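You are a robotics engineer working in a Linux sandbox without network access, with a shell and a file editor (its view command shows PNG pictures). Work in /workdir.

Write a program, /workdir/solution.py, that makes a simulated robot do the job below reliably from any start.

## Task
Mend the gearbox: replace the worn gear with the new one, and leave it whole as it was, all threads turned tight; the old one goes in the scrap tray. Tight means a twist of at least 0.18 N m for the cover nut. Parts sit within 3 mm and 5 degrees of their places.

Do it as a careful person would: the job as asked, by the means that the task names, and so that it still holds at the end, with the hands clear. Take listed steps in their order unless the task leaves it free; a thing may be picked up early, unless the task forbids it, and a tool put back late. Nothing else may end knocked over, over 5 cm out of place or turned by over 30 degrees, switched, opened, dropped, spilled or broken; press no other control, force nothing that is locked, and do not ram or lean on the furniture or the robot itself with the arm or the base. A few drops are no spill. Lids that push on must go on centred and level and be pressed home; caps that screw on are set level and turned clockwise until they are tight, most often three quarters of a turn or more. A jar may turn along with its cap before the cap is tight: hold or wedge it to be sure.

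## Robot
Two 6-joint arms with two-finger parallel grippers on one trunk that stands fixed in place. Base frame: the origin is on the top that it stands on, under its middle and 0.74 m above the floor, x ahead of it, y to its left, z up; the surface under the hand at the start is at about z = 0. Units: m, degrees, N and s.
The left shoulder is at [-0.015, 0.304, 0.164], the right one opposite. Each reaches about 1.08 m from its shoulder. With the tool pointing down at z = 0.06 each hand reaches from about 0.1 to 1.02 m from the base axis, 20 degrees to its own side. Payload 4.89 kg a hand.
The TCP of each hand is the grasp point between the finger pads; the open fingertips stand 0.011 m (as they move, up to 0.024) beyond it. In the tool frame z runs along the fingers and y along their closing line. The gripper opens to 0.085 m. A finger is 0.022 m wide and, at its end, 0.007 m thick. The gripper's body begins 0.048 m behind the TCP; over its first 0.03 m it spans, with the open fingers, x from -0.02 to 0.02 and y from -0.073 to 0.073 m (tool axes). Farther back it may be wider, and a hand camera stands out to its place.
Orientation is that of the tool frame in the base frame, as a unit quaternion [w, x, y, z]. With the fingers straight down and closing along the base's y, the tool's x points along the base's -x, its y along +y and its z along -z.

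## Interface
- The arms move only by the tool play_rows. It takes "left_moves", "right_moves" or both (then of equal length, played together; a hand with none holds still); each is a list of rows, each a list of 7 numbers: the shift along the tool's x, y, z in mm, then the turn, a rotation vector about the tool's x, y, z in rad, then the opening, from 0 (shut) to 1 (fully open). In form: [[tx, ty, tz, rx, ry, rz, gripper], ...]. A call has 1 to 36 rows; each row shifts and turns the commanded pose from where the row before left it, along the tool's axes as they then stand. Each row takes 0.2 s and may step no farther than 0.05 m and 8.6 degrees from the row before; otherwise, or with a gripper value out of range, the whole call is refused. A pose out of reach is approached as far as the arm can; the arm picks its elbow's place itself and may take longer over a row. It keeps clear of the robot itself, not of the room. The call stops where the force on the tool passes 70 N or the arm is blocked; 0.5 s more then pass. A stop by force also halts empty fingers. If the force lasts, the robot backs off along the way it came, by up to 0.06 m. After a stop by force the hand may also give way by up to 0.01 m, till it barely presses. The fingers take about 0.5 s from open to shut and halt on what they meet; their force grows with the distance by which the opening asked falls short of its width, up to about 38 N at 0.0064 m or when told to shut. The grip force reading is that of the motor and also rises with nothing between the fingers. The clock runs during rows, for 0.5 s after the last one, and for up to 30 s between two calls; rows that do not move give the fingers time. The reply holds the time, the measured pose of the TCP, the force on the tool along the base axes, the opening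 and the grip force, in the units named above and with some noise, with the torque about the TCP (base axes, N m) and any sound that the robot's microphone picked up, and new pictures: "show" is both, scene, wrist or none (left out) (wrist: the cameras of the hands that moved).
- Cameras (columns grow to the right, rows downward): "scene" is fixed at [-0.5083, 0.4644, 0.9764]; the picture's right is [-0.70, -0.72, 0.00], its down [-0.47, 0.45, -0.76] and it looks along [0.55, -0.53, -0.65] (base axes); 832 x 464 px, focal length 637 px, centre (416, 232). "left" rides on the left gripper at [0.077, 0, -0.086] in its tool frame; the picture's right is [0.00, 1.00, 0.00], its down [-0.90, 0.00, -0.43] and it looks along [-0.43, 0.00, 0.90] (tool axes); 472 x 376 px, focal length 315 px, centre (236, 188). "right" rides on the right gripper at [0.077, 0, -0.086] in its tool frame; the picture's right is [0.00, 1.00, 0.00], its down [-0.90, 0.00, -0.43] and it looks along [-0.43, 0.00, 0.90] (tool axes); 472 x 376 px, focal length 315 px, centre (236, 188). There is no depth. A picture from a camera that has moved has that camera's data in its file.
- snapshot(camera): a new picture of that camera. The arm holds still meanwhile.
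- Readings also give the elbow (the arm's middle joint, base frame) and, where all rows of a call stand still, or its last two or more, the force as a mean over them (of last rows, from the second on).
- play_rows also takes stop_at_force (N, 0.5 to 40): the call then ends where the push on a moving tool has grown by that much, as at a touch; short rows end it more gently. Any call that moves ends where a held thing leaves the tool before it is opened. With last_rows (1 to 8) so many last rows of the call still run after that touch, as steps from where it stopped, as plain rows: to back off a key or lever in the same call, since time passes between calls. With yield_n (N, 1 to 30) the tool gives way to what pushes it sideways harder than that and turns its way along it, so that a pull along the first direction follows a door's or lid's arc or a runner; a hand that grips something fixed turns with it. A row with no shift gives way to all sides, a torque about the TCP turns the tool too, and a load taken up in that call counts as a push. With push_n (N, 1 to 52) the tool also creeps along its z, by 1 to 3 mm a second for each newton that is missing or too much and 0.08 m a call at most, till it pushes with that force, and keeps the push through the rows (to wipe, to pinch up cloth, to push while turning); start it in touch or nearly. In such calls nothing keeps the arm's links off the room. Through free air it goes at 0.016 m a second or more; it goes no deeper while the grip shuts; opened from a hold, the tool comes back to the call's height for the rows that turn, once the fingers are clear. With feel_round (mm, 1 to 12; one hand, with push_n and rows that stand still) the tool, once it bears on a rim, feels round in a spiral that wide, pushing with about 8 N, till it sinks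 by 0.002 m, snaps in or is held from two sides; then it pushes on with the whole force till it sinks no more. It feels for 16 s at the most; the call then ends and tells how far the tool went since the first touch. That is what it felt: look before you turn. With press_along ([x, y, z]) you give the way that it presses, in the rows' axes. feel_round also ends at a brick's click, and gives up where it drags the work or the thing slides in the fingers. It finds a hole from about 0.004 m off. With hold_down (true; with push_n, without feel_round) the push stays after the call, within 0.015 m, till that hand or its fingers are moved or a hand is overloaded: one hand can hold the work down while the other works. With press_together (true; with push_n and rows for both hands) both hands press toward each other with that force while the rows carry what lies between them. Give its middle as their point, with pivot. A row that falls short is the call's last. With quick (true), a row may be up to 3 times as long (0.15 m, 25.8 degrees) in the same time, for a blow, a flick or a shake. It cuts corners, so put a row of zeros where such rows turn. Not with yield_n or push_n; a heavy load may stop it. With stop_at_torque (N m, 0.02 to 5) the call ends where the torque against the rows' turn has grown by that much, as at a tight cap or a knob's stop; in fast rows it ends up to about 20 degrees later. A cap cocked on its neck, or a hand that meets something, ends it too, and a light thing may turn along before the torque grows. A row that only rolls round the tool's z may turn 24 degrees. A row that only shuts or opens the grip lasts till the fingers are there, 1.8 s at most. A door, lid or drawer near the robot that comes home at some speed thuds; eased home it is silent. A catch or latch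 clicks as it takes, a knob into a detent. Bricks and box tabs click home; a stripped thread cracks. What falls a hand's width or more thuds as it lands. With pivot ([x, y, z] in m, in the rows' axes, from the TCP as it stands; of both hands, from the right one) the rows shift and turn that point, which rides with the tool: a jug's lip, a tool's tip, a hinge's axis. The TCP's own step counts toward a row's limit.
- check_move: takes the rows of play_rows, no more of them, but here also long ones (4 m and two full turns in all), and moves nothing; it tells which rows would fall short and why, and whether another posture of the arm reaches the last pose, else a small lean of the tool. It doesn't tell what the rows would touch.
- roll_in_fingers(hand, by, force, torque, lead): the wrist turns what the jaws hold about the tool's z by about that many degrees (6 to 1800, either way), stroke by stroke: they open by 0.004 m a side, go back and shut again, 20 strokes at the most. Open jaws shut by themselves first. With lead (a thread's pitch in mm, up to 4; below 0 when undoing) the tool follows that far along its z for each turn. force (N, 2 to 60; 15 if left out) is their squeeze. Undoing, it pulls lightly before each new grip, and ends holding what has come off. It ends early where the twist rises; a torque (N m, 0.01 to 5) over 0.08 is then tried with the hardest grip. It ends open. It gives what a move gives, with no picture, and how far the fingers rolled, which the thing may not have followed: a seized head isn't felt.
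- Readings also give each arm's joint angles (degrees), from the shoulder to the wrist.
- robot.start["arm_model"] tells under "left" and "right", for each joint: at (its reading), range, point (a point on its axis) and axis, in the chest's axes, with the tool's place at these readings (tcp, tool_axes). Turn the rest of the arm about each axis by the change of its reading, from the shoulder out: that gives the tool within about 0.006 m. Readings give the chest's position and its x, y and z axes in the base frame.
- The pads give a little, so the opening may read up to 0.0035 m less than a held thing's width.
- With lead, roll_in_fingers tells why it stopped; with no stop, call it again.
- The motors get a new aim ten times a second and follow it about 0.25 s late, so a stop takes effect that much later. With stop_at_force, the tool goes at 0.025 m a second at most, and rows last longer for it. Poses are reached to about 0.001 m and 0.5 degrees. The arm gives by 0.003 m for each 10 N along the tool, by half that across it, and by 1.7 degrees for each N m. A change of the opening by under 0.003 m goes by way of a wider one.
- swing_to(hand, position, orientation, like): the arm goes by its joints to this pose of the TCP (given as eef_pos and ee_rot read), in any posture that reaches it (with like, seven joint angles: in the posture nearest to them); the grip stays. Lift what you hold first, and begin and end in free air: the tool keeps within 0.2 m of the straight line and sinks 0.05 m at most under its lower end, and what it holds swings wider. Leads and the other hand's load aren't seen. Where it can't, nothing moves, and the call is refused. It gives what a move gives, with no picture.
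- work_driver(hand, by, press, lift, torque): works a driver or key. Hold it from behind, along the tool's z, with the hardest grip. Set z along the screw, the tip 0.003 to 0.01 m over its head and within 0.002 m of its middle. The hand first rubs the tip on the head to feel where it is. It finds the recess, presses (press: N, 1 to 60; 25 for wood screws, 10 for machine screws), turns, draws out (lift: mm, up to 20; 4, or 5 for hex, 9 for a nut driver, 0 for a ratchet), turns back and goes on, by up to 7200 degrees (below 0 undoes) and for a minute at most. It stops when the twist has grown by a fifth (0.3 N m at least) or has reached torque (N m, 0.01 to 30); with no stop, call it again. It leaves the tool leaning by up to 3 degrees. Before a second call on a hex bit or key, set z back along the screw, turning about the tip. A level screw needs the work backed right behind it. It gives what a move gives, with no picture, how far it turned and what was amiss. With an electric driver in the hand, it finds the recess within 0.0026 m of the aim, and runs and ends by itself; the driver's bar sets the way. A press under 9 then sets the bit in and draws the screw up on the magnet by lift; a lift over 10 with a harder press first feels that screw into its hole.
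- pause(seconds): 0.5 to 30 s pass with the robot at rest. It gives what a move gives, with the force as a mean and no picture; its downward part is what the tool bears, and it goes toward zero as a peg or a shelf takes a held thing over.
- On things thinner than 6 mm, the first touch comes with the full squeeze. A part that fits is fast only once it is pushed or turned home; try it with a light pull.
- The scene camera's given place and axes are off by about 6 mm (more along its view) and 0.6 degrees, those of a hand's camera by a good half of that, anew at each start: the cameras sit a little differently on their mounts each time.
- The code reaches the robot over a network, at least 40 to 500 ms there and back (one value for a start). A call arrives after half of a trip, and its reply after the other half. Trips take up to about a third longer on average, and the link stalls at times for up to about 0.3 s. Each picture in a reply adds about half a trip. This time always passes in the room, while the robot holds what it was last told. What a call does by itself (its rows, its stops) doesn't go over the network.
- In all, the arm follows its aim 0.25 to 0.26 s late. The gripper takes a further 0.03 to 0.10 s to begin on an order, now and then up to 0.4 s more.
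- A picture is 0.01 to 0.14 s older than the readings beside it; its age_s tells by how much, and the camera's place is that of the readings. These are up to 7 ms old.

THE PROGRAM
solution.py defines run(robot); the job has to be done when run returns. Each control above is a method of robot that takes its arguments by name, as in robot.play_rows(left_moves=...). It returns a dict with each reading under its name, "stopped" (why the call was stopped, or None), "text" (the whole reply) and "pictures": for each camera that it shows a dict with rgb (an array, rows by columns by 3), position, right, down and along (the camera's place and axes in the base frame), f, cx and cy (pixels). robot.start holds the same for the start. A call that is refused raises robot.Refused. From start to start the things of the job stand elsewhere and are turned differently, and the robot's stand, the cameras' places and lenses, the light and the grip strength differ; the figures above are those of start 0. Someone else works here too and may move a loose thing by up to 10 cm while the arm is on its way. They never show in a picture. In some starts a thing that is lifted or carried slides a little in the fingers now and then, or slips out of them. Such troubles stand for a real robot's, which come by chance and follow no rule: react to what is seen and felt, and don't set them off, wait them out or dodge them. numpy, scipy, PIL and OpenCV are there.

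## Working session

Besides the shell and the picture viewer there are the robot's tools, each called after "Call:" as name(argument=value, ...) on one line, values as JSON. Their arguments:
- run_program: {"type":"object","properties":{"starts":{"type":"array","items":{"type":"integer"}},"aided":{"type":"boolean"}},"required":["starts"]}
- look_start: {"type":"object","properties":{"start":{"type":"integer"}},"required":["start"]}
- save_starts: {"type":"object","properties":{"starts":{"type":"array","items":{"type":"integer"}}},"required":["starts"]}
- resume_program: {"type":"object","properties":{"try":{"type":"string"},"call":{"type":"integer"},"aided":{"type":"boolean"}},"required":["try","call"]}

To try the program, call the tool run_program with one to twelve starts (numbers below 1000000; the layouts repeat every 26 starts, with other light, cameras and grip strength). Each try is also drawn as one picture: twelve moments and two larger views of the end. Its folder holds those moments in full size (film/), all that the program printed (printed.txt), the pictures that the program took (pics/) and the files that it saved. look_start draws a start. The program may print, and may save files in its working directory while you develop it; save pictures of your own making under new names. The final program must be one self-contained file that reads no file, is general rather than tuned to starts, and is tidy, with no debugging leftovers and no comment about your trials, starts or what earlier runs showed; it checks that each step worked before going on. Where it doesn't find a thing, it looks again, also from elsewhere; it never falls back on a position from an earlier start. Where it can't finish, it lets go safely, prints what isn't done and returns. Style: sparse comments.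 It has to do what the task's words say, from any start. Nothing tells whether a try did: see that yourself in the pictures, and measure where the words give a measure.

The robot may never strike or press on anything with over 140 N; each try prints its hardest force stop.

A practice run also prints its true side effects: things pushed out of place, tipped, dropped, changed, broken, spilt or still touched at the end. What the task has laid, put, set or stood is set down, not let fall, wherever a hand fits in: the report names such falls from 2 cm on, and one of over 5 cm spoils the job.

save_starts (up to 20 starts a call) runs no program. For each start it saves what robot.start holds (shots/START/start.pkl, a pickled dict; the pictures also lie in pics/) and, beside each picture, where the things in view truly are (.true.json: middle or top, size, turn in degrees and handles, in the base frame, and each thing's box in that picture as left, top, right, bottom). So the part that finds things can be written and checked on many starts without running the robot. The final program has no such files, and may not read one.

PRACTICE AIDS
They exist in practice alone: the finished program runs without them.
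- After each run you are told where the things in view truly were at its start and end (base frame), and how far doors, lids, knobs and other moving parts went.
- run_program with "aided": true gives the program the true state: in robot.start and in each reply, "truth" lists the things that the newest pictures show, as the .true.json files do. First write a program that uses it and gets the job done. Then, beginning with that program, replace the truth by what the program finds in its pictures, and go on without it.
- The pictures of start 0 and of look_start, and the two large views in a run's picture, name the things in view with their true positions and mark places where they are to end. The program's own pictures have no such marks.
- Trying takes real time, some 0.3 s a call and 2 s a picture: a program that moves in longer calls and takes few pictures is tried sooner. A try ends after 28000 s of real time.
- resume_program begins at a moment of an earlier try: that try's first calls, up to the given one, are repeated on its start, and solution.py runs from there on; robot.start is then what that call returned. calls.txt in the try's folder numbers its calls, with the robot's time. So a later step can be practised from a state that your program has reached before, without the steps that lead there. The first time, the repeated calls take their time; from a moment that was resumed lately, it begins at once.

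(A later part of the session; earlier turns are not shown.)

View /workdir/dev/a.png

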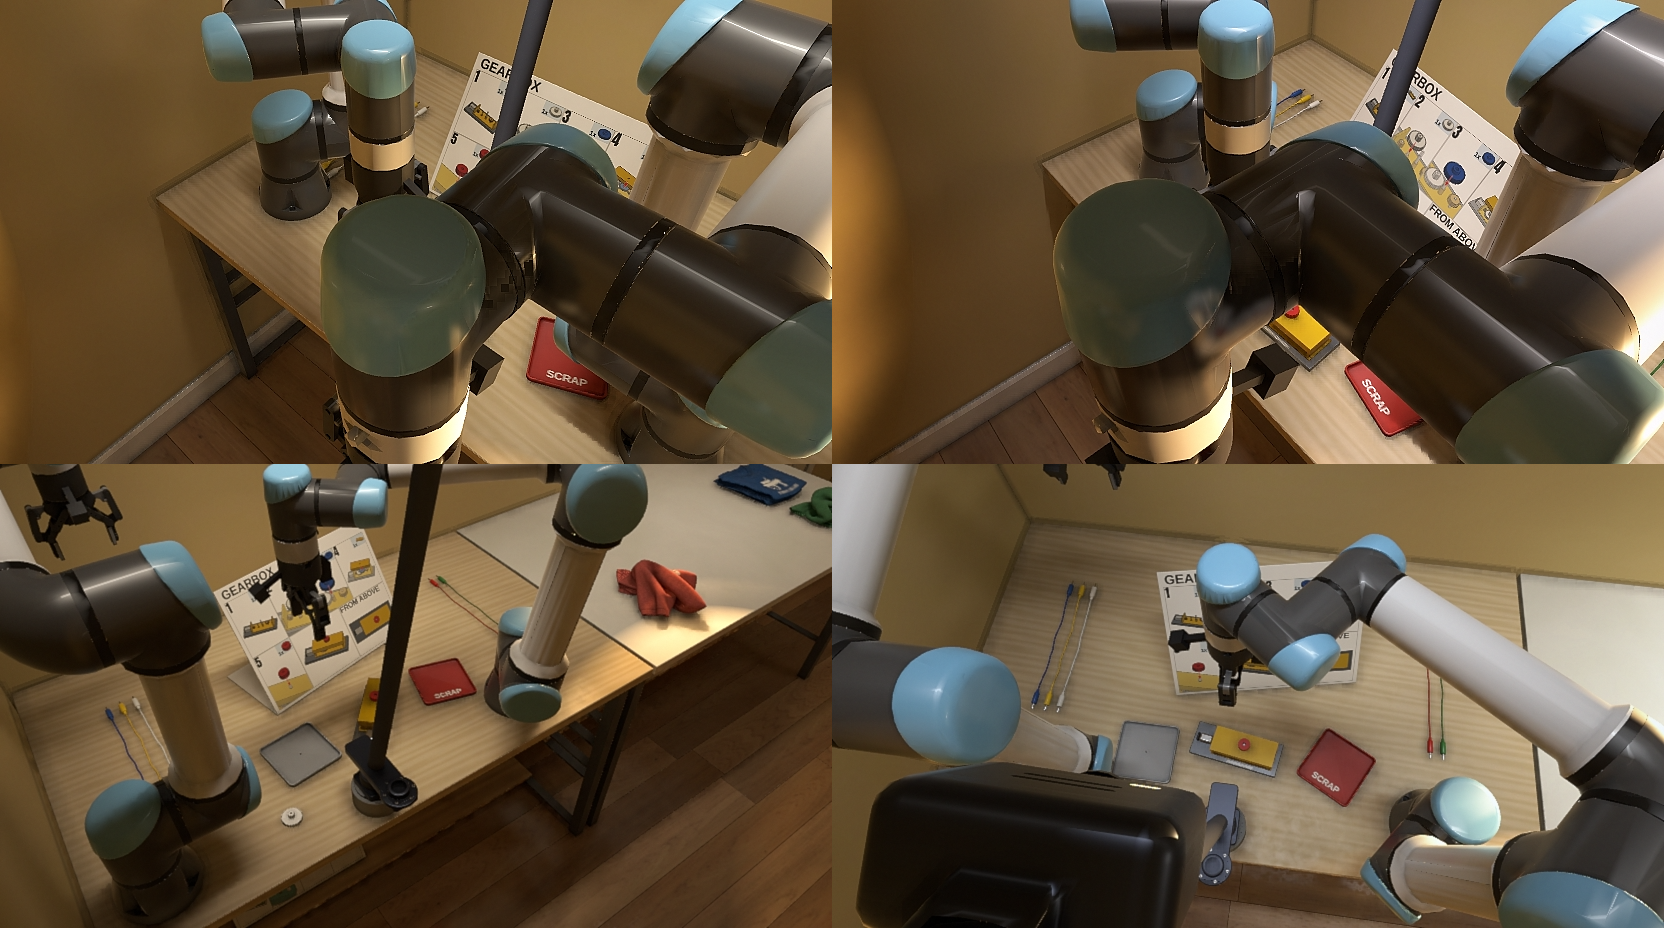

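View /workdir/runs/009_start9/film.png

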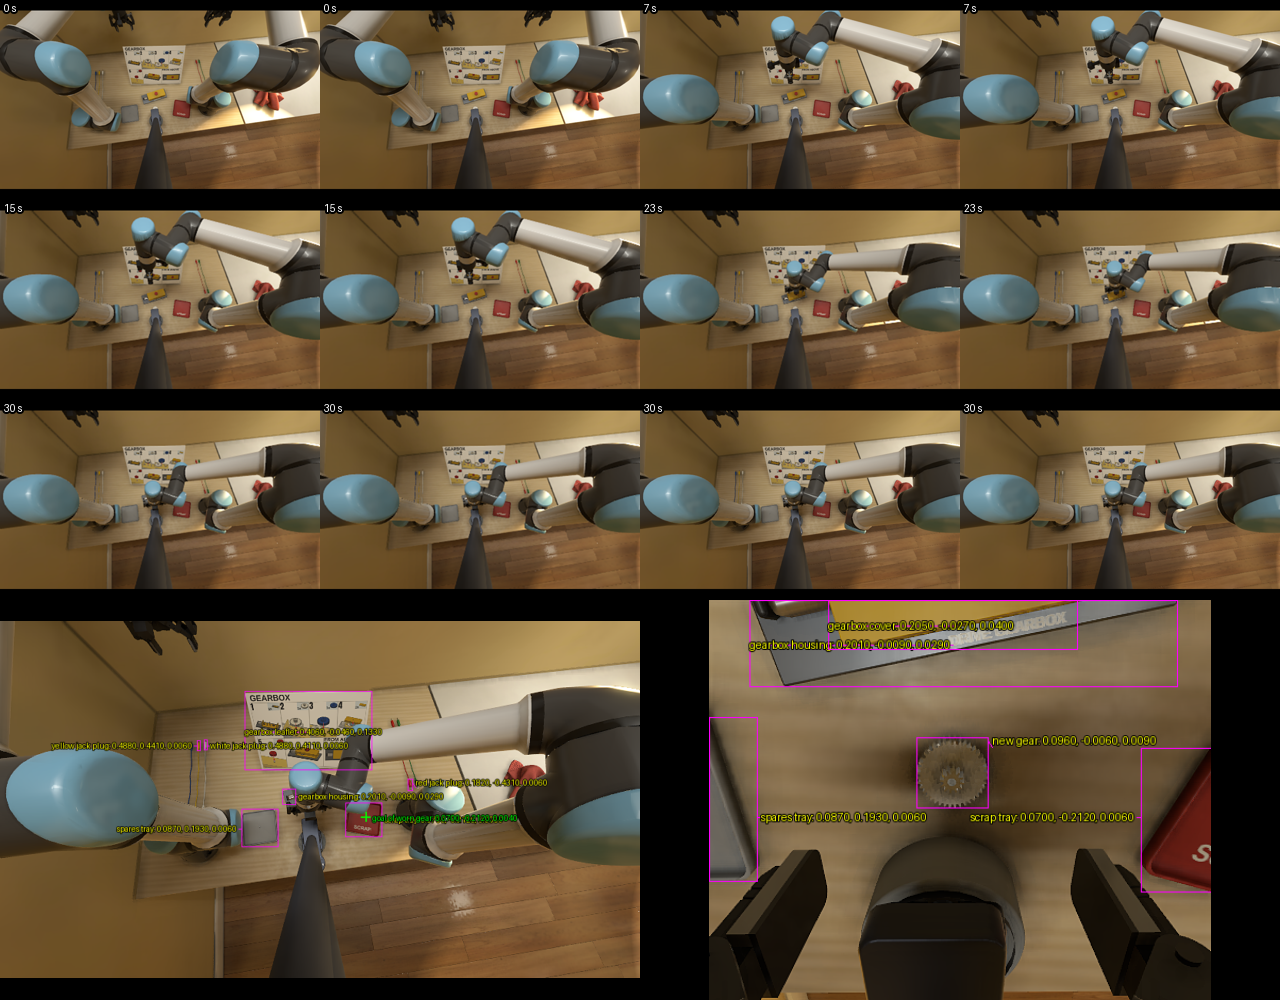

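```bash
cd /workdir && python3 - <<'E'
import pickle,cv2,numpy as np
np.set_printoptions(precision=2,suppress=True,linewidth=220)
def proj(p,P):
    d=np.atleast_2d(P)-np.array(p['position']); z=d@p['along']
    return np.c_[p['cx']+p['f']*(d@p['right'])/z,p['cy']+p['f']*(d@p['down'])/z]
def loc(t,pts):
    c=np.array((t.get('centre') or t['top'])); a=np.radians(t['yaw']); pts=np.array(pts,float)
    return np.c_[c[0]+pts[:,0]*np.cos(a)-pts[:,1]*np.sin(a),c[1]+pts[:,0]*np.sin(a)+pts[:,1]*np.cos(a),pts[:,2]]
def grid(xs,ys,z): return [(x,y,z) for x in xs for y in ys]
ring=lambda r,z:[(r*np.cos(a),r*np.sin(a),z) for a in np.linspace(0,6.28,16)]
l=np.linspace
for s in (2,7,9,13,21,10):
    d=pickle.load(open(f'runs/009_start{s}/log.pkl','rb')); T=d['truth']
    M={'cover':loc(T['cover nut'],grid([-.055,-.04,-.03,.03,.04,.055],l(-.018,.018,4),.047)),'nut':loc(T['cover nut'],ring(.007,.061)),
     'plate':loc(T['cover nut'],grid(l(-.108,-.09,4),[-.028,-.022,.022,.028],.008)),
     'wood':loc(T['cover nut'],grid(l(-.1,.07,10),[-.065,.065],0)),
     'scrap':loc(T['scrap tray'],grid(l(-.045,.045,5),l(-.045,.045,5),.004))}
    if 'spares tray' in T: M['spare']=loc(T['spares tray'],grid([-.045,.045],l(-.045,.045,5),.004))
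    if 'new gear' in T: M['new']=loc(T['new gear'],ring(.012,.009))
    print('start',s)
    for tag in ('survey','cal'):
        ref=None; out=[]
        for k in ['wood']+[k for k in M if k!='wood']:
            v=[]
            for e in d['log']:
                if e['hand']=='scene' or e['tag']!=tag: continue
                im=cv2.GaussianBlur(e['pic']['rgb'].astype('f4'),(0,0),1); uv=proj(e['pic'],M[k]).round().astype(int)
                uv=uv[(uv[:,0]>0)&(uv[:,0]<472)&(uv[:,1]>0)&(uv[:,1]<228)]
                v+=list(im[uv[:,1],uv[:,0]])
            if not v: continue
            v=np.log(np.array(v)+4); f=np.c_[v[:,0]-v[:,1],v[:,1]-v[:,2],v[:,1]]
            if ref is None: ref=np.median(f,0); print('  ',tag,'ref',ref)
            q=np.percentile(f-ref,[8,92],axis=0)
            out.append('%s rg%.2f..%.2f gb%.2f..%.2f l%.1f..%.1f'%(k,*q.T.ravel()))
        print('     '+' | '.join(out[:4])); print('     '+' | '.join(out[4:]))
E
```

```text
start 2
   survey ref [0.21 0.29 4.78]
     wood rg-0.03..0.04 gb-0.04..0.05 l-0.2..0.2 | cover rg0.06..0.08 gb0.44..0.64 l0.0..0.1 | nut rg0.49..0.69 gb-0.23..-0.01 l-0.7..-0.4 | plate rg-0.18..-0.16 gb-0.31..-0.29 l-0.2..0.2
     scrap rg0.06..0.92 gb-0.21..-0.06 l-1.0..0.1 | spare rg-0.13..-0.12 gb-0.24..-0.23 l-0.1..0.0
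   cal ref [0.21 0.31 4.79]
     wood rg-0.03..0.06 gb-0.07..0.09 l-0.4..0.2 | cover rg0.07..0.21 gb0.61..1.67 l-0.6..0.0 | nut rg0.60..1.38 gb-0.25..0.28 l-1.9..-0.6 | plate rg-0.16..-0.13 gb-0.32..-0.27 l-0.6..-0.2
     scrap rg0.25..1.04 gb-0.15..0.11 l-1.5..-0.4 | spare rg-0.13..-0.12 gb-0.26..-0.25 l-0.1..-0.0
start 7
   survey ref [0.15 0.31 4.84]
     wood rg-0.03..0.03 gb-0.03..0.05 l-0.2..0.2 | cover rg0.04..0.07 gb0.38..1.10 l0.1..0.3 | nut rg0.36..0.89 gb-0.24..-0.17 l-0.8..-0.2 | plate rg-0.18..-0.15 gb-0.30..-0.27 l-0.3..0.2
     spare rg-0.14..-0.13 gb-0.24..-0.24 l0.1..0.1
   cal ref [0.18 0.36 4.65]
     wood rg-0.05..0.09 gb-0.07..0.26 l-0.7..0.3 | cover rg0.03..0.25 gb0.55..2.06 l-0.7..0.3 | nut rg0.51..1.49 gb-0.27..0.26 l-2.1..-0.3 | plate rg-0.18..-0.08 gb-0.32..-0.19 l-0.9..-0.2
     scrap rg0.94..0.94 gb-0.11..-0.11 l-0.9..-0.9
start 9
   survey ref [0.18 0.29 4.84]
     wood rg-0.04..0.04 gb-0.05..0.06 l-0.3..0.2 | cover rg0.06..0.11 gb0.43..0.72 l-0.1..0.1 | nut rg0.09..0.68 gb-0.26..0.37 l-0.8..-0.2 | plate rg-0.18..-0.16 gb-0.30..-0.28 l-0.1..0.2
     scrap rg0.65..0.93 gb-0.18..-0.07 l-1.0..-0.7 | spare rg-0.13..-0.11 gb-0.23..-0.21 l-0.2..-0.0 | new rg-0.13..-0.09 gb-0.21..-0.15 l-0.0..0.4
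   cal ref [0.2  0.32 4.83]
     wood rg-0.05..0.03 gb-0.07..0.06 l-0.3..0.2 | cover rg0.05..0.22 gb0.49..1.66 l-0.6..0.1 | nut rg0.22..1.31 gb-0.24..0.47 l-2.0..-0.3 | plate rg-0.18..0.07 gb-0.32..0.84 l-0.6..-0.1
     new rg-0.15..-0.14 gb-0.24..-0.23 l0.3..0.4
start 13
   survey ref [0.18 0.25 4.97]
     wood rg-0.02..0.02 gb-0.03..0.05 l-0.1..0.2 | cover rg-0.01..0.08 gb0.36..0.86 l0.1..0.3 | nut rg0.28..0.77 gb-0.21..-0.03 l-0.8..-0.1 | plate rg-0.15..-0.12 gb-0.26..-0.24 l-0.2..0.2
     scrap rg0.22..0.95 gb-0.16..-0.08 l-0.9..-0.3 | spare rg-0.12..-0.12 gb-0.22..-0.22 l0.1..0.2
   cal ref [0.21 0.31 4.75]
     wood rg-0.04..0.11 gb-0.09..0.22 l-0.6..0.3 | cover rg0.04..0.29 gb0.47..1.52 l-0.9..0.3 | nut rg0.49..1.35 gb-0.26..0.09 l-2.2..-0.3 | plate rg-0.17..-0.04 gb-0.31..-0.10 l-0.8..-0.2
     scrap rg0.39..0.95 gb-0.21..-0.12 l-0.9..-0.0 | spare rg-0.13..-0.12 gb-0.26..-0.25 l-0.1..-0.1
start 21
   survey ref [0.18 0.28 5.22]
     wood rg-0.03..0.08 gb-0.04..0.12 l-0.6..0.1 | cover rg0.04..0.11 gb0.37..1.04 l-0.2..0.1 | nut rg0.48..0.90 gb-0.20..-0.13 l-1.1..-0.5 | plate rg-0.15..-0.13 gb-0.27..-0.26 l-0.2..0.3
     scrap rg0.80..0.94 gb-0.12..-0.09 l-1.1..-0.9 | spare rg-0.12..-0.12 gb-0.22..-0.22 l-0.0..-0.0 | new rg-0.17..-0.13 gb-0.22..-0.20 l0.3..0.3
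   cal ref [0.2  0.31 5.15]
     wood rg-0.04..0.07 gb-0.06..0.10 l-0.6..0.2 | cover rg0.04..0.27 gb0.56..1.92 l-1.0..0.1 | nut rg0.56..1.44 gb-0.21..0.38 l-2.4..-0.5 | plate rg-0.15..-0.00 gb-0.28..0.33 l-0.5..-0.0
     spare rg-0.13..-0.13 gb-0.26..-0.26 l-0.0..-0.0
start 10
   survey ref [0.2  0.35 4.45]
     wood rg-0.03..0.05 gb-0.06..0.12 l-0.4..0.2 | cover rg0.05..0.14 gb0.44..1.18 l-0.5..0.1 | nut rg0.52..0.99 gb-0.21..0.19 l-1.3..-0.9 | plate rg-0.19..-0.16 gb-0.34..-0.30 l-0.2..0.3
     scrap rg0.88..1.00 gb-0.11..-0.06 l-1.3..-1.1 | spare rg-0.15..-0.14 gb-0.27..-0.25 l-0.3..0.1 | new rg-0.14..-0.10 gb-0.25..-0.19 l0.1..0.4
   cal ref [0.18 0.34 4.72]
     wood rg-0.05..0.08 gb-0.08..0.15 l-0.5..0.2 | cover rg0.03..0.25 gb0.43..1.63 l-0.9..0.2 | nut rg0.65..1.38 gb-0.23..0.24 l-2.3..-0.8 | plate rg-0.18..-0.08 gb-0.32..-0.19 l-1.1..-0.1
     scrap rg0.14..0.95 gb-0.22..-0.12 l-1.0..0.1 | spare rg-0.15..-0.12 gb-0.26..-0.22 l-0.5..0.0
```

```bash
mkdir -p /workdir/src && cd /workdir && cat > src/p1_vision.py <<'E'
"""Mends the gearbox: the worn gear goes to the scrap tray, the new one on its shaft.

Lengths are in metres and angles in degrees. The tool always points down, so a pose is
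(x, y, z, heading), the heading being the direction from the TCP to the hand's camera.
The gearbox's own frame is centred on the stud, with x pointing away from the motor.
"""
from dataclasses import dataclass

import cv2
import numpy as np
from scipy.ndimage import map_coordinates
from scipy.optimize import least_squares
from scipy.spatial.transform import Rotation

CAMERA_PLACE = np.array([0.077, 0.0, -0.086])
CAMERA_AXES = np.array([[0, 1, 0], [-0.9027, 0, -0.4303], [-0.4303, 0, 0.9027]]).T
FULL_OPENING = 0.085

PLATE = (-0.116, 0.080, -0.038, 0.038)
COVER = (-0.069, 0.069, -0.028, 0.028)
TRAY = (-0.065, 0.065, -0.065, 0.065)
PLATE_TOP, COVER_TOP, NUT_TOP = 0.008, 0.047, 0.061
LEAFLET_WIDTH, LEAFLET_DEPTH, LEAFLET_HEIGHT = 0.42, 0.19, 0.265


class Trouble(Exception):
    """A step that could not be done."""


def unit(angle):
    a = np.radians(angle)
    return np.stack([np.cos(a), np.sin(a), np.zeros_like(a)], -1)


def spin(angle):
    return np.column_stack([unit(angle), unit(angle + 90), [0, 0, 1]])


def wrap(angle, period=360):
    return (angle + period / 2) % period - period / 2


def ramp(value, low, high):
    return np.clip((value - low) / (high - low), 0, 1)


def placed(points, pose):
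    return np.asarray(points) @ spin(pose[3]).T + pose[:3]


def grid(xs, ys, z):
    return np.array([(x, y, z) for x in xs for y in ys], float)


def circle(radius, z=0.0, count=24):
    """Points on a circle, and their outward normals."""
    normals = unit(np.arange(count) * 360 / count)
    return radius * normals + [0, 0, z], normals


def rectangle(bounds, z=0.0, grow=0.0, step=0.003):
    """Points on a rectangle's sides, and their outward normals."""
    x0, x1, y0, y1 = np.add(bounds, [-grow, grow, -grow, grow])
    xs, ys = np.arange(x0 + step, x1 - step / 2, step), np.arange(y0 + step, y1 - step / 2, step)
    sides = [grid([x1], ys, z), grid(xs, [y1], z), grid([x0], ys, z), grid(xs, [y0], z)]
    normals = [np.tile(unit(90 * i), (len(side), 1)) for i, side in enumerate(sides)]
    return np.vstack(sides), np.vstack(normals)


def finger_reach(width):
    return np.interp(width, [0.026, 0.04, 0.056, 0.069, 0.085], [0.024, 0.023, 0.02, 0.0167, 0.011])


# ---------------------------------------------------------------- seeing

class Camera:
    """What is learned about a hand's camera: how it sits, and the table's colour in it."""

    def __init__(self):
        self.error = np.zeros(6)
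        self.calibrated = False
        self.wood = None

    def learn_wood(self, views):
        logs = np.vstack([view.logs[view.clear][::7] for view in views])
        logs = logs[logs[:, 2] > np.percentile(logs[:, 2], 90) - 0.7]
        edges = np.arange(-0.1, 0.7, 0.01)
        density = cv2.GaussianBlur(np.histogram2d(*logs[:, :2].T, (edges, edges))[0], (0, 0), 2.5)
        red, green = np.meshgrid(edges[1:], edges[1:], indexing='ij')
        density *= np.exp(-((red - 0.19) ** 2 + (green - 0.3) ** 2) / (2 * 0.09 ** 2))
        peak = np.array([red.flat[density.argmax()], green.flat[density.argmax()]])
        self.wood = np.median(logs[np.abs(logs[:, :2] - peak).max(1) < 0.06], 0)


class View:
    def __init__(self, camera, picture, tcp, width, loaded=False):
        self.camera = camera
        self.rgb = picture['rgb'].astype(np.float32)
        self.focal = picture['f']
        self.centre = np.array([picture['cx'], picture['cy']]) - 0.5
        self.axes = np.column_stack([picture['right'], picture['down'], picture['along']])
        self.origin = tcp + self.axes @ CAMERA_AXES.T @ CAMERA_PLACE
        r, g, b = cv2.split(np.log(cv2.GaussianBlur(self.rgb, (0, 0), 0.8) + 4))
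        self.logs = cv2.merge([r - g, g - b, g])
        self.clear = self.past_fingers(width, loaded)

    def past_fingers(self, width, loaded):
        rows, columns = np.indices(self.rgb.shape[:2])
        rays = np.dstack([columns - self.centre[0], rows - self.centre[1], np.full(rows.shape, self.focal)])
        rays = rays @ CAMERA_AXES.T
        ahead = np.maximum(-rays[..., 0], 1e-6)
        depth = CAMERA_PLACE[2] + rays[..., 2] * (0.032 if loaded else 0.062) / ahead
        aside = np.abs(rays[..., 1]) * 0.088 / ahead
        return (depth > finger_reach(width) + 0.007) | ((aside < width / 2 - 0.009) & (not loaded))

    def pixels(self, points, error=None):
        error = self.camera.error if error is None else error
        local = ((points - self.origin) @ self.axes - error[3:]) @ Rotation.from_rotvec(error[:3]).as_matrix()
        return self.centre + self.focal * local[..., :2] / np.maximum(local[..., 2:], 1e-3)

    def sample(self, image, pixels):
        return map_coordinates(image, [pixels[..., 1], pixels[..., 0]], np.float32, order=1)

    def sees(self, pixels):
        return self.sample(self.clear.astype(np.float32), pixels) > 0.99

    def colour(self, name):
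        """How well each pixel fits a material, judged against the table's colour."""
        rg, gb, light = cv2.split((self.logs - self.camera.wood).astype(np.float32))
        if name.startswith('not '):
            return 1 - self.colour(name[4:])
        if name == 'yellow':
            return ramp(gb, 0.18, 0.34) * ramp(rg - 0.15 * gb, 0.22, 0.12)
        if name == 'red':
            return ramp(rg - 0.7 * np.maximum(gb, 0), 0.15, 0.3)
        if name == 'blue':
            return ramp(-rg - gb, 0.6, 0.85)
        if name == 'wood':
            return (ramp(np.abs(rg - 0.3 * gb), 0.11, 0.06) * ramp(gb, -0.17, -0.1) * ramp(gb, 0.28, 0.18)
                    * ramp(light, -1.1, -0.8))
        grey = ramp(-rg - gb, 0.12, 0.26) * ramp(-rg - gb, 0.85, 0.6) * ramp(light, -1.5, -1.1)
        if name == 'white':
            return grey * ramp(light - cv2.GaussianBlur(cv2.medianBlur(light, 5), (0, 0), 30), 0.0, 0.2)
        return grey


def top_view(views, colour, xs, ys, z):
    """Mean of a colour over the views on a level grid (0 where unseen), and where it is seen."""
    points = np.stack([*np.meshgrid(xs, ys, indexing='ij'), np.full((len(xs), len(ys)), z)], -1)
    total, seen = 0, 0
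    for view in views:
        pixels = view.pixels(points)
        visible = view.sees(pixels)
        total, seen = total + visible * view.sample(view.colour(colour), pixels), seen + visible
    return (total / np.maximum(seen, 1)).astype(np.float32), (seen > 0).astype(np.float32)


def match(views, pattern, centre, span, yaws, step):
    """Best score and (x, y, yaw) of a pattern, a list of (colour, points), around a place."""
    pad = int(max(np.hypot(*points[:, :2].T).max() for _, points in pattern) / step) + 2
    count = int(span / step)
    xs, ys = (c + step * np.arange(-count - pad, count + pad + 1) for c in centre[:2])
    levels = {(colour, z) for colour, points in pattern for z in points[:, 2]}
    maps = {(colour, z): np.stack(top_view(views, colour, xs, ys, z)) for colour, z in levels}
    size, best = 2 * count + 1, (0.0, None)
    for yaw in yaws:
        shares = []
        for colour, points in pattern:
            cells = np.round((points @ spin(yaw).T)[:, :2] / step).astype(int) + pad
            total, seen = sum(maps[colour, z][:, i:i + size, j:j + size] for (i, j), z in zip(cells, points[:, 2]))
            shares.append(total / np.maximum(seen, 0.5 * len(points)))
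        score = (np.min(shares, 0) + np.mean(shares, 0)) / 2
        i, j = np.unravel_index(score.argmax(), score.shape)
        if score[i, j] > best[0]:
            best = (score[i, j], (xs[i + pad], ys[j + pad], yaw))
    return best


def find_edges(view, outline, pose, reach):
    """Where an outline's edges lie in a view, within so many pixels of where they are expected."""
    colour, points, normals = outline
    world, outward = placed(points, pose), normals @ spin(pose[3]).T
    pixels = view.pixels(world)
    tangent = view.pixels(world + 1e-4 * np.cross([0, 0, 1], outward)) - pixels
    tangent /= np.linalg.norm(tangent, axis=1)[:, None]
    across = tangent[:, ::-1] * [-1, 1]
    offsets = np.arange(-reach - 3, reach + 3.1, 0.5)
    lines = pixels[:, None] + offsets[:, None] * across[:, None]
    facing_away = ((view.origin - world) * outward).sum(1) < 0.04 * (view.origin - world)[:, 2]
    usable = facing_away & view.sees(lines[:, 0]) & view.sees(lines[:, -1])
    band = np.stack([lines + k * tangent[:, None] for k in (-1.5, 0, 1.5)])
    inside = view.sample(view.colour(colour), band).mean(0)
    profile = np.stack([view.sample(np.sqrt(channel), band).mean(0) for channel in cv2.split(view.rgb)], -1)
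    slope = np.linalg.norm(profile[:, 7:-5] - profile[:, 5:-7], axis=-1)
    strength = slope * ramp(inside[:, :-12] - inside[:, 12:], 0.1, 0.5)
    peak = np.clip(strength.argmax(1), 1, strength.shape[1] - 2)
    rows = np.arange(len(peak))
    before, middle, after = (slope[rows, peak + k] for k in (-1, 0, 1))
    shift = np.clip((after - before) / np.maximum(2 * (2 * middle - before - after), 1e-6), -1, 1)
    found = usable & (strength[rows, peak] > 0.3)
    edges = pixels + (offsets[peak + 6] + shift / 2)[:, None] * across
    return points[found], edges[found], across[found], usable.sum()


def fit_outline(views, outline, pose, free=(0, 1, 3), calibrate=False):
    """Refines a pose on the outline's edges; also gives the share of them that it explains."""
    pose, free, camera = np.array(pose, float), list(free), views[0].camera
    pose_unit, error_unit = np.array([0.01, 0.01, 0.01, 10.0])[free], np.repeat([0.007, 0.004], 3)

    def unpack(values):
        moved = pose.copy()
        moved[free] += values[:len(free)] * pose_unit
        return moved, values[len(free):] * error_unit if calibrate else camera.error

    def misfit(values):
        moved, error = unpack(values)
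        gaps = [((view.pixels(placed(points, moved), error) - edges) * across).sum(1)
                for view, (points, edges, across, _) in zip(views, found)]
        return np.concatenate(gaps + [0.5 * values])

    for reach in (14, 8, 4, 2, 2):
        found = [find_edges(view, outline, pose, reach) for view in views]
        start = np.r_[np.zeros(len(free)), camera.error / error_unit if calibrate else []]
        result = least_squares(misfit, start, loss='cauchy', f_scale=reach / 5, diff_step=None)
        pose, camera.error = unpack(result.x)
    explained = (np.abs(result.fun[:-len(start)]) < 1).sum()
    fit_outline.debug = result, found
    return pose, explained / max(sum(edges[3] for edges in found), 0.3 * len(outline[1]))


def fit_teeth(view, centre, span, teeth=40, radius=0.0198):
    """Centre of a level gear whose top face is at the given height, and how plainly its teeth show."""
    normals = circle(1, count=4 * teeth)[1]
    wave = np.exp(0.5j * np.pi * np.arange(4 * teeth))
    light = np.log(view.rgb.mean(2) + 6)
    for step in (0.0005, 0.0001):
        offsets = np.arange(-span, span + step / 2, step)
        centres = centre + grid(offsets, offsets, 0)
        pixels = view.pixels(centres[:, None] + radius * normals)
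        rings = view.sample(light, pixels)
        rings = np.tanh((rings - (np.roll(rings, 2, 1) + np.roll(rings, -2, 1)) / 2) / 0.2) * view.sees(pixels)
        strength = np.abs(rings @ wave) / np.sqrt(len(wave) * ((rings ** 2).sum(1) + 0.1) / 2)
        centre, span = centres[strength.argmax()], step
    return centre, strength.max()
E
cat > dev/vt.py <<'E'
import sys,pickle,time,numpy as np,cv2
np.set_printoptions(precision=2,suppress=True,linewidth=220)
exec(open('/workdir/src/p1_vision.py').read())
def load(s):
    d=pickle.load(open(f'/workdir/runs/009_start{s}/log.pkl','rb')); C={'left':Camera(),'right':Camera()}; V=[]
    for e in d['log']:
        if e['hand']=='scene': continue
        v=View(C[e['hand']],e['pic'],np.array(e['pos']),e['w']); v.tag=e['tag']; v.e=e; V.append(v)
    for c in C.values():
        vs=[v for v in V if v.camera is c]
        if vs: c.learn_wood(vs[:4])
    return d['truth'],V
def draw(v,pts,col=(0,255,0),im=None,sc=2):
    if im is None: im=cv2.resize(np.clip(v.rgb[:,:,::-1]*min(3,220/np.percentile(v.rgb,98)),0,255).astype('u1'),None,fx=sc,fy=sc,interpolation=cv2.INTER_CUBIC)
    for p in pts: cv2.circle(im,tuple(np.round(((p+.5)*sc-.5)*16).astype(int)),12,col,-1,cv2.LINE_AA,4)
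    return im
E
cat > dev/t1.py <<'E'
from vt import *
for s in (2,7,9,13,21,10):
  for src in ('tcp','cam'):
    T,V=load(s); n=T['cover nut']; cal=[v for v in V if v.tag=='cal']
    if src=='cam':
        for v in cal: v.origin=np.array(v.e['pic']['position'])
    t=time.time()
    out=('yellow',*rectangle(COVER,COVER_TOP))
    pose,q=fit_outline(cal,out,[*n['centre'][:2],0,n['yaw']],calibrate=True)
    r,found=fit_outline.debug; c=cal[0].camera
    print(s,src,c.wood,'d',(pose[:2]-n['centre'][:2])*1000,'%.2f q%.2f'%(pose[3]-n['yaw'],q),'err',np.degrees(c.error[:3]),c.error[3:]*1000,'mad %.3f'%np.median(np.abs(r.fun)),[len(f[0]) for f in found],'%.1fs'%(time.time()-t))
    if src=='tcp':
        for v in cal:
            p2,q=fit_outline([v],out,pose); p3,q3=fit_outline([v],('red',*circle(.013,NUT_TOP,48)),pose,free=(0,1))
            print('     ',(p2-pose)*[1000,1000,1000,1],'%.2f'%q,(p3-pose)[:2]*1000,'%.2f'%q3)
E
cd dev && python3 t1.py
```

```text
2 tcp [0.2  0.3  4.83] d [-0.03  0.66] 0.10 q0.80 err [ 0.55  0.51 -0.22] [-2.54  4.26 -1.48] mad 0.152 [126, 69, 108] 0.3s
      [-0.01  0.01  0.    0.  ] 0.71 [-0.1  -0.24] 1.00
      [ 0.02 -0.01  0.    0.06] 0.99 [-0.11  0.12] 1.00
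      [-0.    0.04  0.   -0.03] 0.79 [0.12 0.15] 1.00
2 cam [0.2  0.3  4.83] d [0.27 1.55] 0.73 q0.81 err [ 0.61  0.77 -0.78] [-3.18  4.3  -1.77] mad 0.135 [126, 69, 108] 0.3s
7 tcp [0.15 0.33 4.87] d [0.09 0.52] -0.57 q0.90 err [ 0.09 -0.42  0.49] [-1.6   0.01 -3.45] mad 0.170 [81, 69, 106] 0.3s
      [-0.09 -0.03  0.   -0.3 ] 0.98 [ 0.11 -0.12] 1.00
      [0.01 0.   0.   0.02] 0.93 [-0.04 -0.19] 0.96
      [-0.    0.01  0.    0.03] 0.81 [ 0.05 -0.2 ] 1.00
7 cam [0.15 0.33 4.87] d [ 0.3  -0.18] 0.29 q0.88 err [ 0.07 -0.15 -0.33] [-2.03  0.04 -3.56] mad 0.163 [81, 69, 106] 0.3s
9 tcp [0.18 0.31 4.84] d [-0.04  0.26] -0.95 q0.79 err [ 0.13 -0.13  0.77] [4.3 3.9 6.5] mad 0.128 [81, 68, 104] 0.4s
      [ 0.02 -0.    0.   -0.03] 0.93 [-0.19  0.  ] 0.94
      [ 0.02  0.04  0.   -0.08] 0.84 [ 0.11 -0.12] 0.96
      [-0.03 -0.06  0.    0.07] 0.63 [-0.1  -0.53] 0.96
9 cam [0.18 0.31 4.84] d [-0.81  0.57] -1.71 q0.80 err [ 0.25 -0.52  1.45] [5.08 4.29 6.4 ] mad 0.130 [81, 68, 103] 0.5s
13 tcp [0.18 0.26 4.98] d [0.29 0.11] -0.04 q0.81 err [-0.18  0.02 -0.03] [-1.85 -4.98 -3.5 ] mad 0.199 [124, 58, 107] 0.4s
      [-0.85 -0.07  0.   -0.71] 0.60 [-0.24 -0.11] 1.00
      [ 0.   -0.02  0.    0.  ] 1.00 [0.15 0.18] 0.89
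      [ 0.    0.12  0.   -0.03] 0.79 [ 0.12 -0.36] 1.00
13 cam [0.18 0.26 4.98] d [-0.71 -0.02] 0.51 q0.80 err [-0.1   0.15 -0.57] [-1.86 -4.69 -3.64] mad 0.213 [124, 58, 106] 0.5s
21 tcp [0.18 0.28 5.17] d [-0.14  0.16] 0.44 q0.86 err [ 0.54  0.01 -0.13] [-0.14  0.36  1.8 ] mad 0.139 [81, 67, 107] 0.5s
      [-0.04 -0.    0.    0.11] 0.99 [ 0.34 -0.03] 1.00
      [ 0.03 -0.02  0.   -0.14] 0.96 [ 0.11 -0.06] 0.96
      [0.04 0.03 0.   0.05] 0.76 [ 0.   -0.18] 0.89
21 cam [0.18 0.28 5.17] d [-0.63  1.14] -0.09 q0.89 err [ 0.69 -0.11  0.36] [0.   0.77 1.68] mad 0.137 [81, 67, 107] 0.5s
10 tcp [0.15 0.32 4.84] d [ 0.51 -0.4 ] -0.53 q0.91 err [-0.39 -0.12  0.53] [ 1.17  0.77 -4.73] mad 0.201 [81, 72, 108] 0.3s
      [-0.02  0.03  0.    0.25] 0.79 [-0.15  0.15] 1.00
      [ 0.    0.01  0.   -0.  ] 0.99 [0.23 0.05] 0.82
      [ 0.08 -0.07  0.   -0.09] 0.92 [-0.33  0.28] 1.00
10 cam [0.15 0.32 4.84] d [ 1.95 -0.06] -0.02 q0.92 err [-0.35  0.17  0.07] [ 0.36  0.8  -5.14] mad 0.159 [81, 72, 108] 0.3s
```

```bash
cd /workdir/dev && cat > t2.py <<'E'
from vt import *
import json,glob
ims=[]
for s in (13,9):
    T,V=load(s); n=T['cover nut']; cal=[v for v in V if v.tag=='cal']
    out=('yellow',*rectangle(COVER,COVER_TOP))
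    pose,q=fit_outline(cal,out,[*n['centre'][:2],0,n['yaw']],calibrate=True)
    r,found=fit_outline.debug
    for v,f in zip(cal,found):
        im=draw(v,v.pixels(placed(out[1],pose)),(255,0,0)); ims.append(draw(v,f[1],(0,255,0),im)[:600,150:800])
cv2.imwrite('a.png',np.vstack([np.hstack(ims[:3]),np.hstack(ims[3:])]))
E
python3 t2.py; cat ../runs/007_start20/pics/069_right.json
```

```text
{"position": [0.2236, -0.1103, 0.1892], "right": [-1.0, -0.0007, -0.0033], "down": [-0.002, 0.9058, 0.4237], "along": [0.0027, 0.4237, -0.9058], "f": 314.7, "cx": 236.0, "cy": 188.0, "age_s": 0.021}
```

View /workdir/dev/a.png

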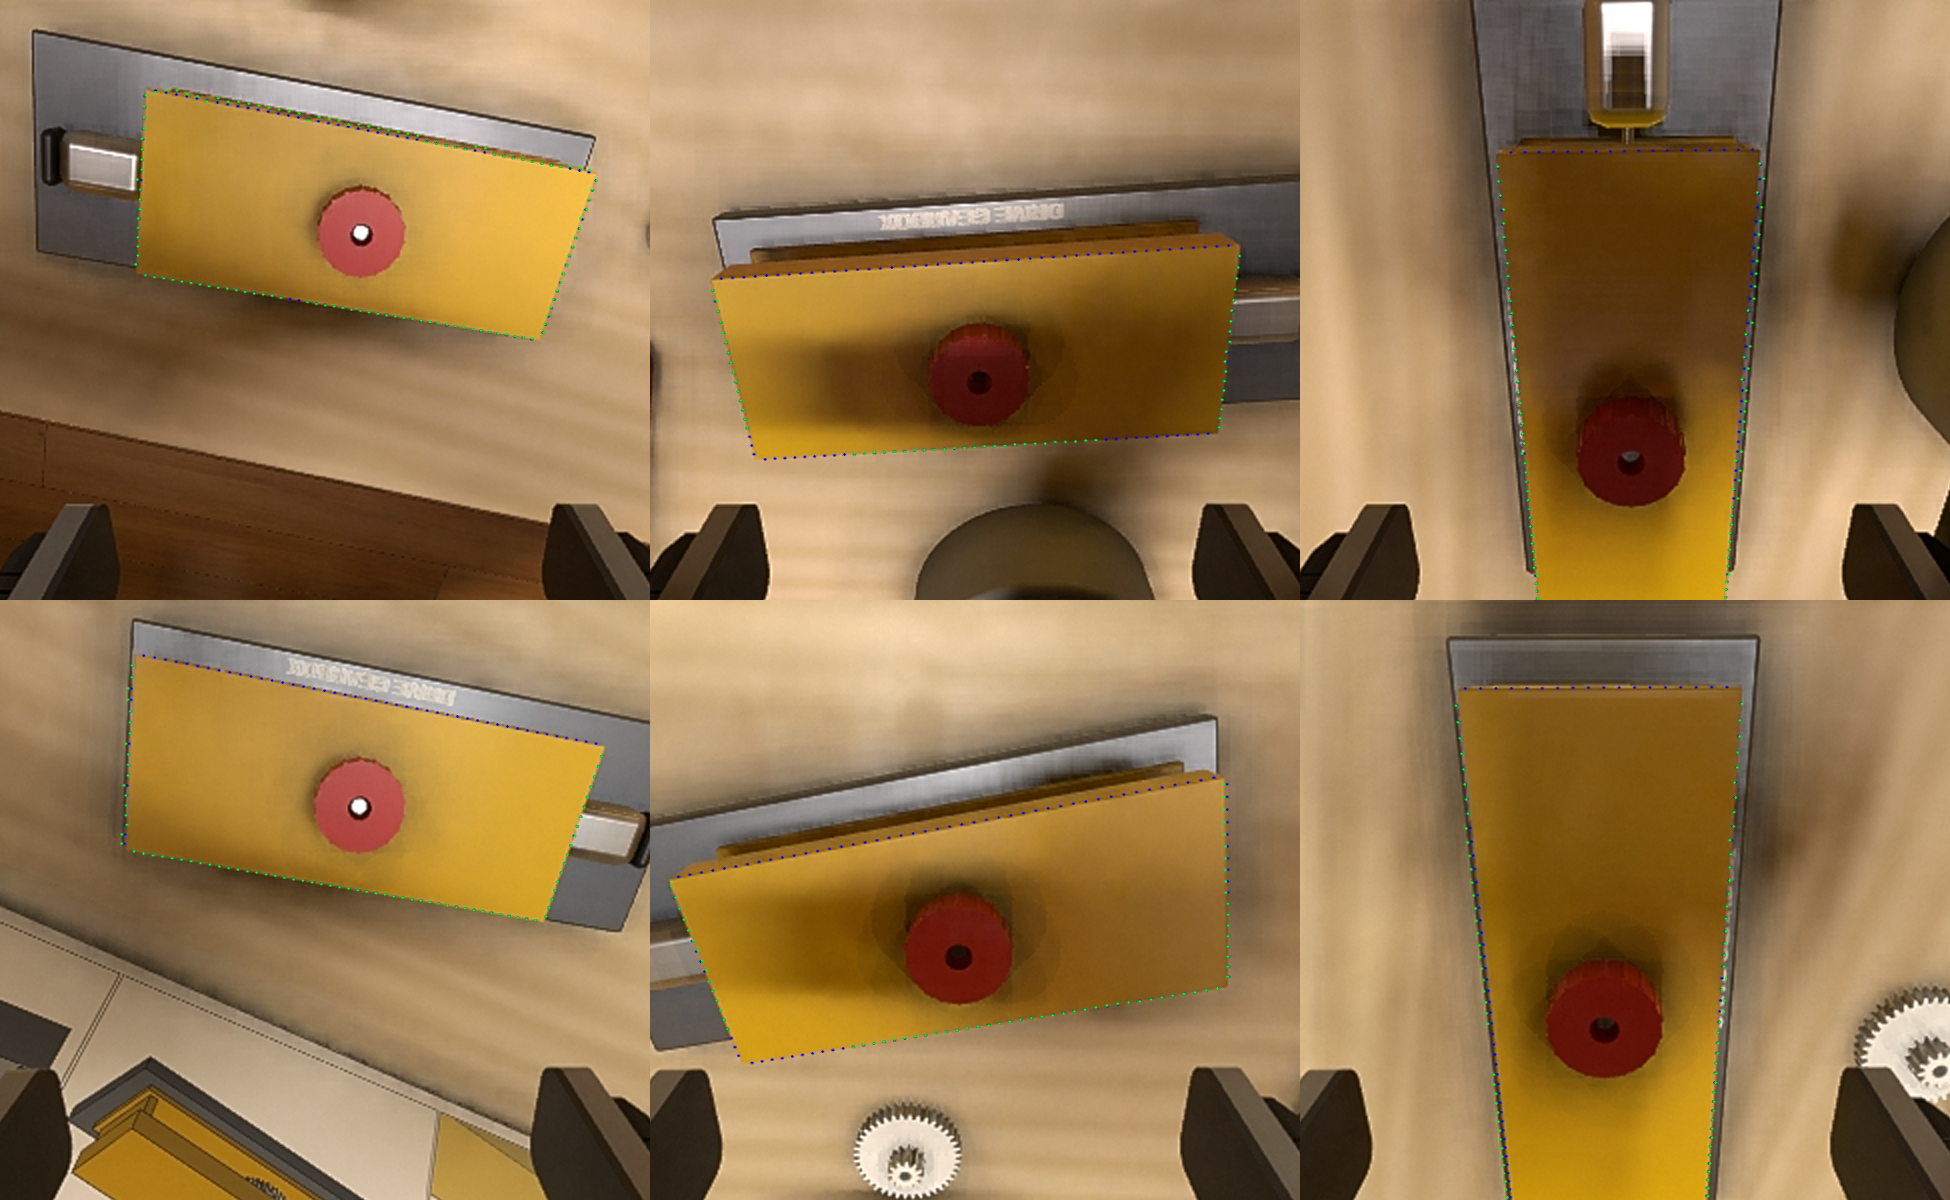

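```bash
cd /workdir && python3 - <<'E'
s=open('src/p1_vision.py').read()
a=s.index("    band = np.stack([lines"); b=s.index("    edges = pixels + (offsets")
s=s[:a]+'''    band = np.stack([lines + k * tangent[:, None] for k in (-1.5, 0, 1.5)])
    inside = view.sample(view.colour(colour), band).mean(0)
    profile = view.sample(view.tint(colour), band).mean(0)
    slope = profile[:, 5:-7] - profile[:, 7:-5]
    strength = slope * ramp(inside[:, 2:-10], 0.1, 0.5)
    peak = np.clip(strength.argmax(1), 1, strength.shape[1] - 2)
    rows = np.arange(len(peak))
    before, middle, after = (slope[rows, peak + k] for k in (-1, 0, 1))
    shift = np.clip((after - before) / np.maximum(2 * (2 * middle - before - after), 1e-6), -1, 1)
    found = usable & (strength[rows, peak] > 2)
'''+s[b:]
s=s.replace('''

def top_view(''','''
    def tint(self, name):
        """A mix of the channels that is zero on the table and positive on the material."""
        rg, gb, _ = self.camera.wood
        r, g, b = cv2.split(cv2.GaussianBlur(self.rgb, (0, 0), 0.6))
        return {'yellow': g - b * np.exp(gb), 'grey': b * np.exp(gb) - g, 'red': r * np.exp(-rg - 0.1) - g}[name]


def top_view(''',1)
open('src/p1_vision.py','w').write(s)
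E
cd dev && sed -i "s/for src in ('tcp','cam')/for src in ('tcp',)/" t1.py && python3 t1.py && cat > t3.py <<'E'
from vt import *
import json,glob
def ld(cam,f,w=.085):
    p=json.load(open(f[:-4]+'.json')); p['rgb']=cv2.imread(f)[:,:,::-1]
    v=View(cam,p,np.zeros(3),w); v.origin=np.array(p['position']); v.name=f[-13:-10]; return v
cam=Camera()
V=[ld(cam,f'../runs/007_start20/pics/{n:03d}_right.png') for n in (69,70,71,72,75,76,79)]
cam.learn_wood(V); print(cam.wood)
ims=[]
for grow in (0,-.0005,-.001):
    out=('grey',*rectangle(PLATE,PLATE_TOP,grow))
    pose,q=fit_outline(V,out,[.223,-.036,0,-90],calibrate=True); r,found=fit_outline.debug
    print(grow,pose*[1000,1000,1000,1],q,np.degrees(cam.error[:3]),cam.error[3:]*1000,np.median(abs(r.fun)),[len(f[0]) for f in found])
for v,f in zip(V,found):
    p2,q=fit_outline([v],out,pose)
    t=time.time(); c,st=fit_teeth(v,pose[:3]+[0,0,.036],.003); c2,st2=fit_teeth(v,pose[:3]+[0,.026,.027],.003); c3,st3=fit_teeth(v,pose[:3]+[0,.126,.0],.003)
    print(v.name,(p2-pose)*[1000,1000,1000,1],'%.2f'%q,(c-pose[:3])*1000,'%.2f'%st,(c2-pose[:3])*1000,'%.2f %.2f'%(st2,st3),time.time()-t)
    im=draw(v,v.pixels(placed(out[1],pose)),(255,0,0)); ims.append(draw(v,f[1],(0,255,0),im)[:700,150:800])
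cv2.imwrite('a.png',np.vstack([np.hstack(ims[:3]),np.hstack(ims[4:7])]))
E
python3 t3.py
```

```text
2 tcp [0.2  0.3  4.83] d [-0.07  0.61] -0.65 q0.97 err [-0.01 -0.1   0.36] [-0.65  2.39 -1.82] mad 0.269 [126, 69, 108] 0.4s
      [-0.4   0.05  0.   -0.03] 0.81 [0.03 0.17] 1.00
      [ 0.   -0.05  0.   -0.01] 1.00 [ 0.14 -0.04] 1.00
      [ 0.05  0.13  0.   -0.01] 1.00 [-0.02 -0.08] 1.00
7 tcp [0.15 0.33 4.87] d [0.18 0.54] -1.05 q0.98 err [-0.16 -0.77  0.89] [-0.59 -1.01 -3.85] mad 0.089 [81, 69, 108] 0.3s
      [-0.01 -0.01  0.   -0.01] 0.95 [-0.17 -0.1 ] 1.00
      [ 0.01 -0.03  0.   -0.01] 1.00 [ 0.19 -0.1 ] 1.00
      [-0.03  0.1   0.    0.01] 1.00 [ 0.08 -0.54] 1.00
9 tcp [0.18 0.31 4.84] d [-0.09  0.22] -0.76 q0.97 err [ 0.07 -0.01  0.55] [3.74 3.69 5.29] mad 0.141 [81, 68, 104] 0.3s
      [-0.03 -0.01  0.   -0.05] 1.00 [-0.28 -0.32] 1.00
      [ 0.   -0.04  0.    0.03] 0.85 [0.16 0.23] 1.00
      [-0.01  0.07  0.   -0.  ] 1.00 [ 0.17 -0.28] 1.00
13 tcp [0.18 0.26 4.98] d [0.28 0.09] -0.22 q0.82 err [-0.17 -0.27  0.14] [-0.89 -4.97 -3.8 ] mad 0.188 [126, 58, 107] 0.3s
      [-1.53 -0.11  0.   -0.03] 0.56 [-0.27 -0.05] 1.00
      [ 0.01 -0.01  0.   -0.02] 1.00 [ 0.19 -0.03] 1.00
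      [ 0.    0.06  0.   -0.03] 1.00 [ 0.05 -0.31] 1.00
21 tcp [0.18 0.28 5.17] d [-0.15  0.31] -0.01 q1.00 err [ 0.14 -0.2   0.26] [ 0.4  -1.05  0.59] mad 0.119 [81, 67, 108] 0.3s
      [-0.02 -0.01  0.    0.  ] 1.00 [ 0.04 -0.03] 1.00
      [ 0.   -0.04  0.    0.06] 1.00 [ 0.28 -0.17] 1.00
      [-0.02  0.11  0.   -0.03] 1.00 [ 0.24 -0.39] 1.00
10 tcp [0.15 0.32 4.84] d [ 0.47 -0.45] -0.51 q1.00 err [ 0.09 -0.43  0.3 ] [ 2.06  2.49 -5.47] mad 0.160 [81, 72, 108] 0.3s
      [-0.1   0.05  0.    0.04] 1.00 [-0.05 -0.08] 1.00
      [ 0.01  0.04  0.   -0.09] 1.00 [-0.06  0.14] 1.00
      [ 0.24 -0.21  0.    0.05] 1.00 [0.19 0.01] 1.00
[0.09 0.25 4.63]
0 [223.69 -35.13   0.   -90.04] 0.5151079136690647 [ 0.7  -0.56 -0.07] [1.75 0.15 3.11] 0.2369580491091348 [166, 83, 13, 57, 18, 9, 108]
-0.0005 [223.72 -34.54   0.   -90.02] 0.6049204052098408 [ 0.04  0.01 -0.04] [-0.07 -2.07  5.33] 0.2374321838508669 [166, 91, 15, 56, 20, 10, 110]
-0.001 [223.71 -34.51   0.   -89.82] 0.6545718432510885 [-0.29 -0.08 -0.29] [ 0.27 -3.45  7.16] 0.13553446997924662 [167, 92, 23, 55, 21, 15, 110]
069 [-0.05 -0.01  0.    0.01] 0.96 [ 0.6 -2.9 36. ] 0.61 [ 0.  24.1 27. ] 0.61 0.25 0.06278038024902344
070 [-0.    0.11  0.   -0.01] 0.85 [-0.3  1.5 36. ] 0.47 [ 3.1 29.2 27. ] 0.47 0.29 0.059506893157958984
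071 [ 0.04 -1.32  0.    0.56] 0.44 [ 1.7 -2.6 36. ] 0.62 [ 1.8 23.9 27. ] 0.51 0.28 0.05337929725646973
072 [0.05 2.02 0.   0.08] 0.72 [ 0.5 -1.4 36. ] 0.57 [ 0.9 25.  27. ] 0.49 0.00 0.06523680686950684
075 [ 0.66 -0.59  0.    0.36] 0.42 [-1.7  0.7 36. ] 0.74 [-2.  24.7 27. ] 0.56 0.20 0.07822751998901367
076 [19.54  6.08  0.   10.07] 0.19 [-2.2  1.  36. ] 0.78 [-2.3 24.8 27. ] 0.62 0.35 0.08110594749450684
079 [-0.03 -1.03  0.   -0.03] 0.82 [ 1.2 -0.8 36. ] 0.71 [ 0.6 26.3 27. ] 0.63 0.00 0.06457281112670898
```

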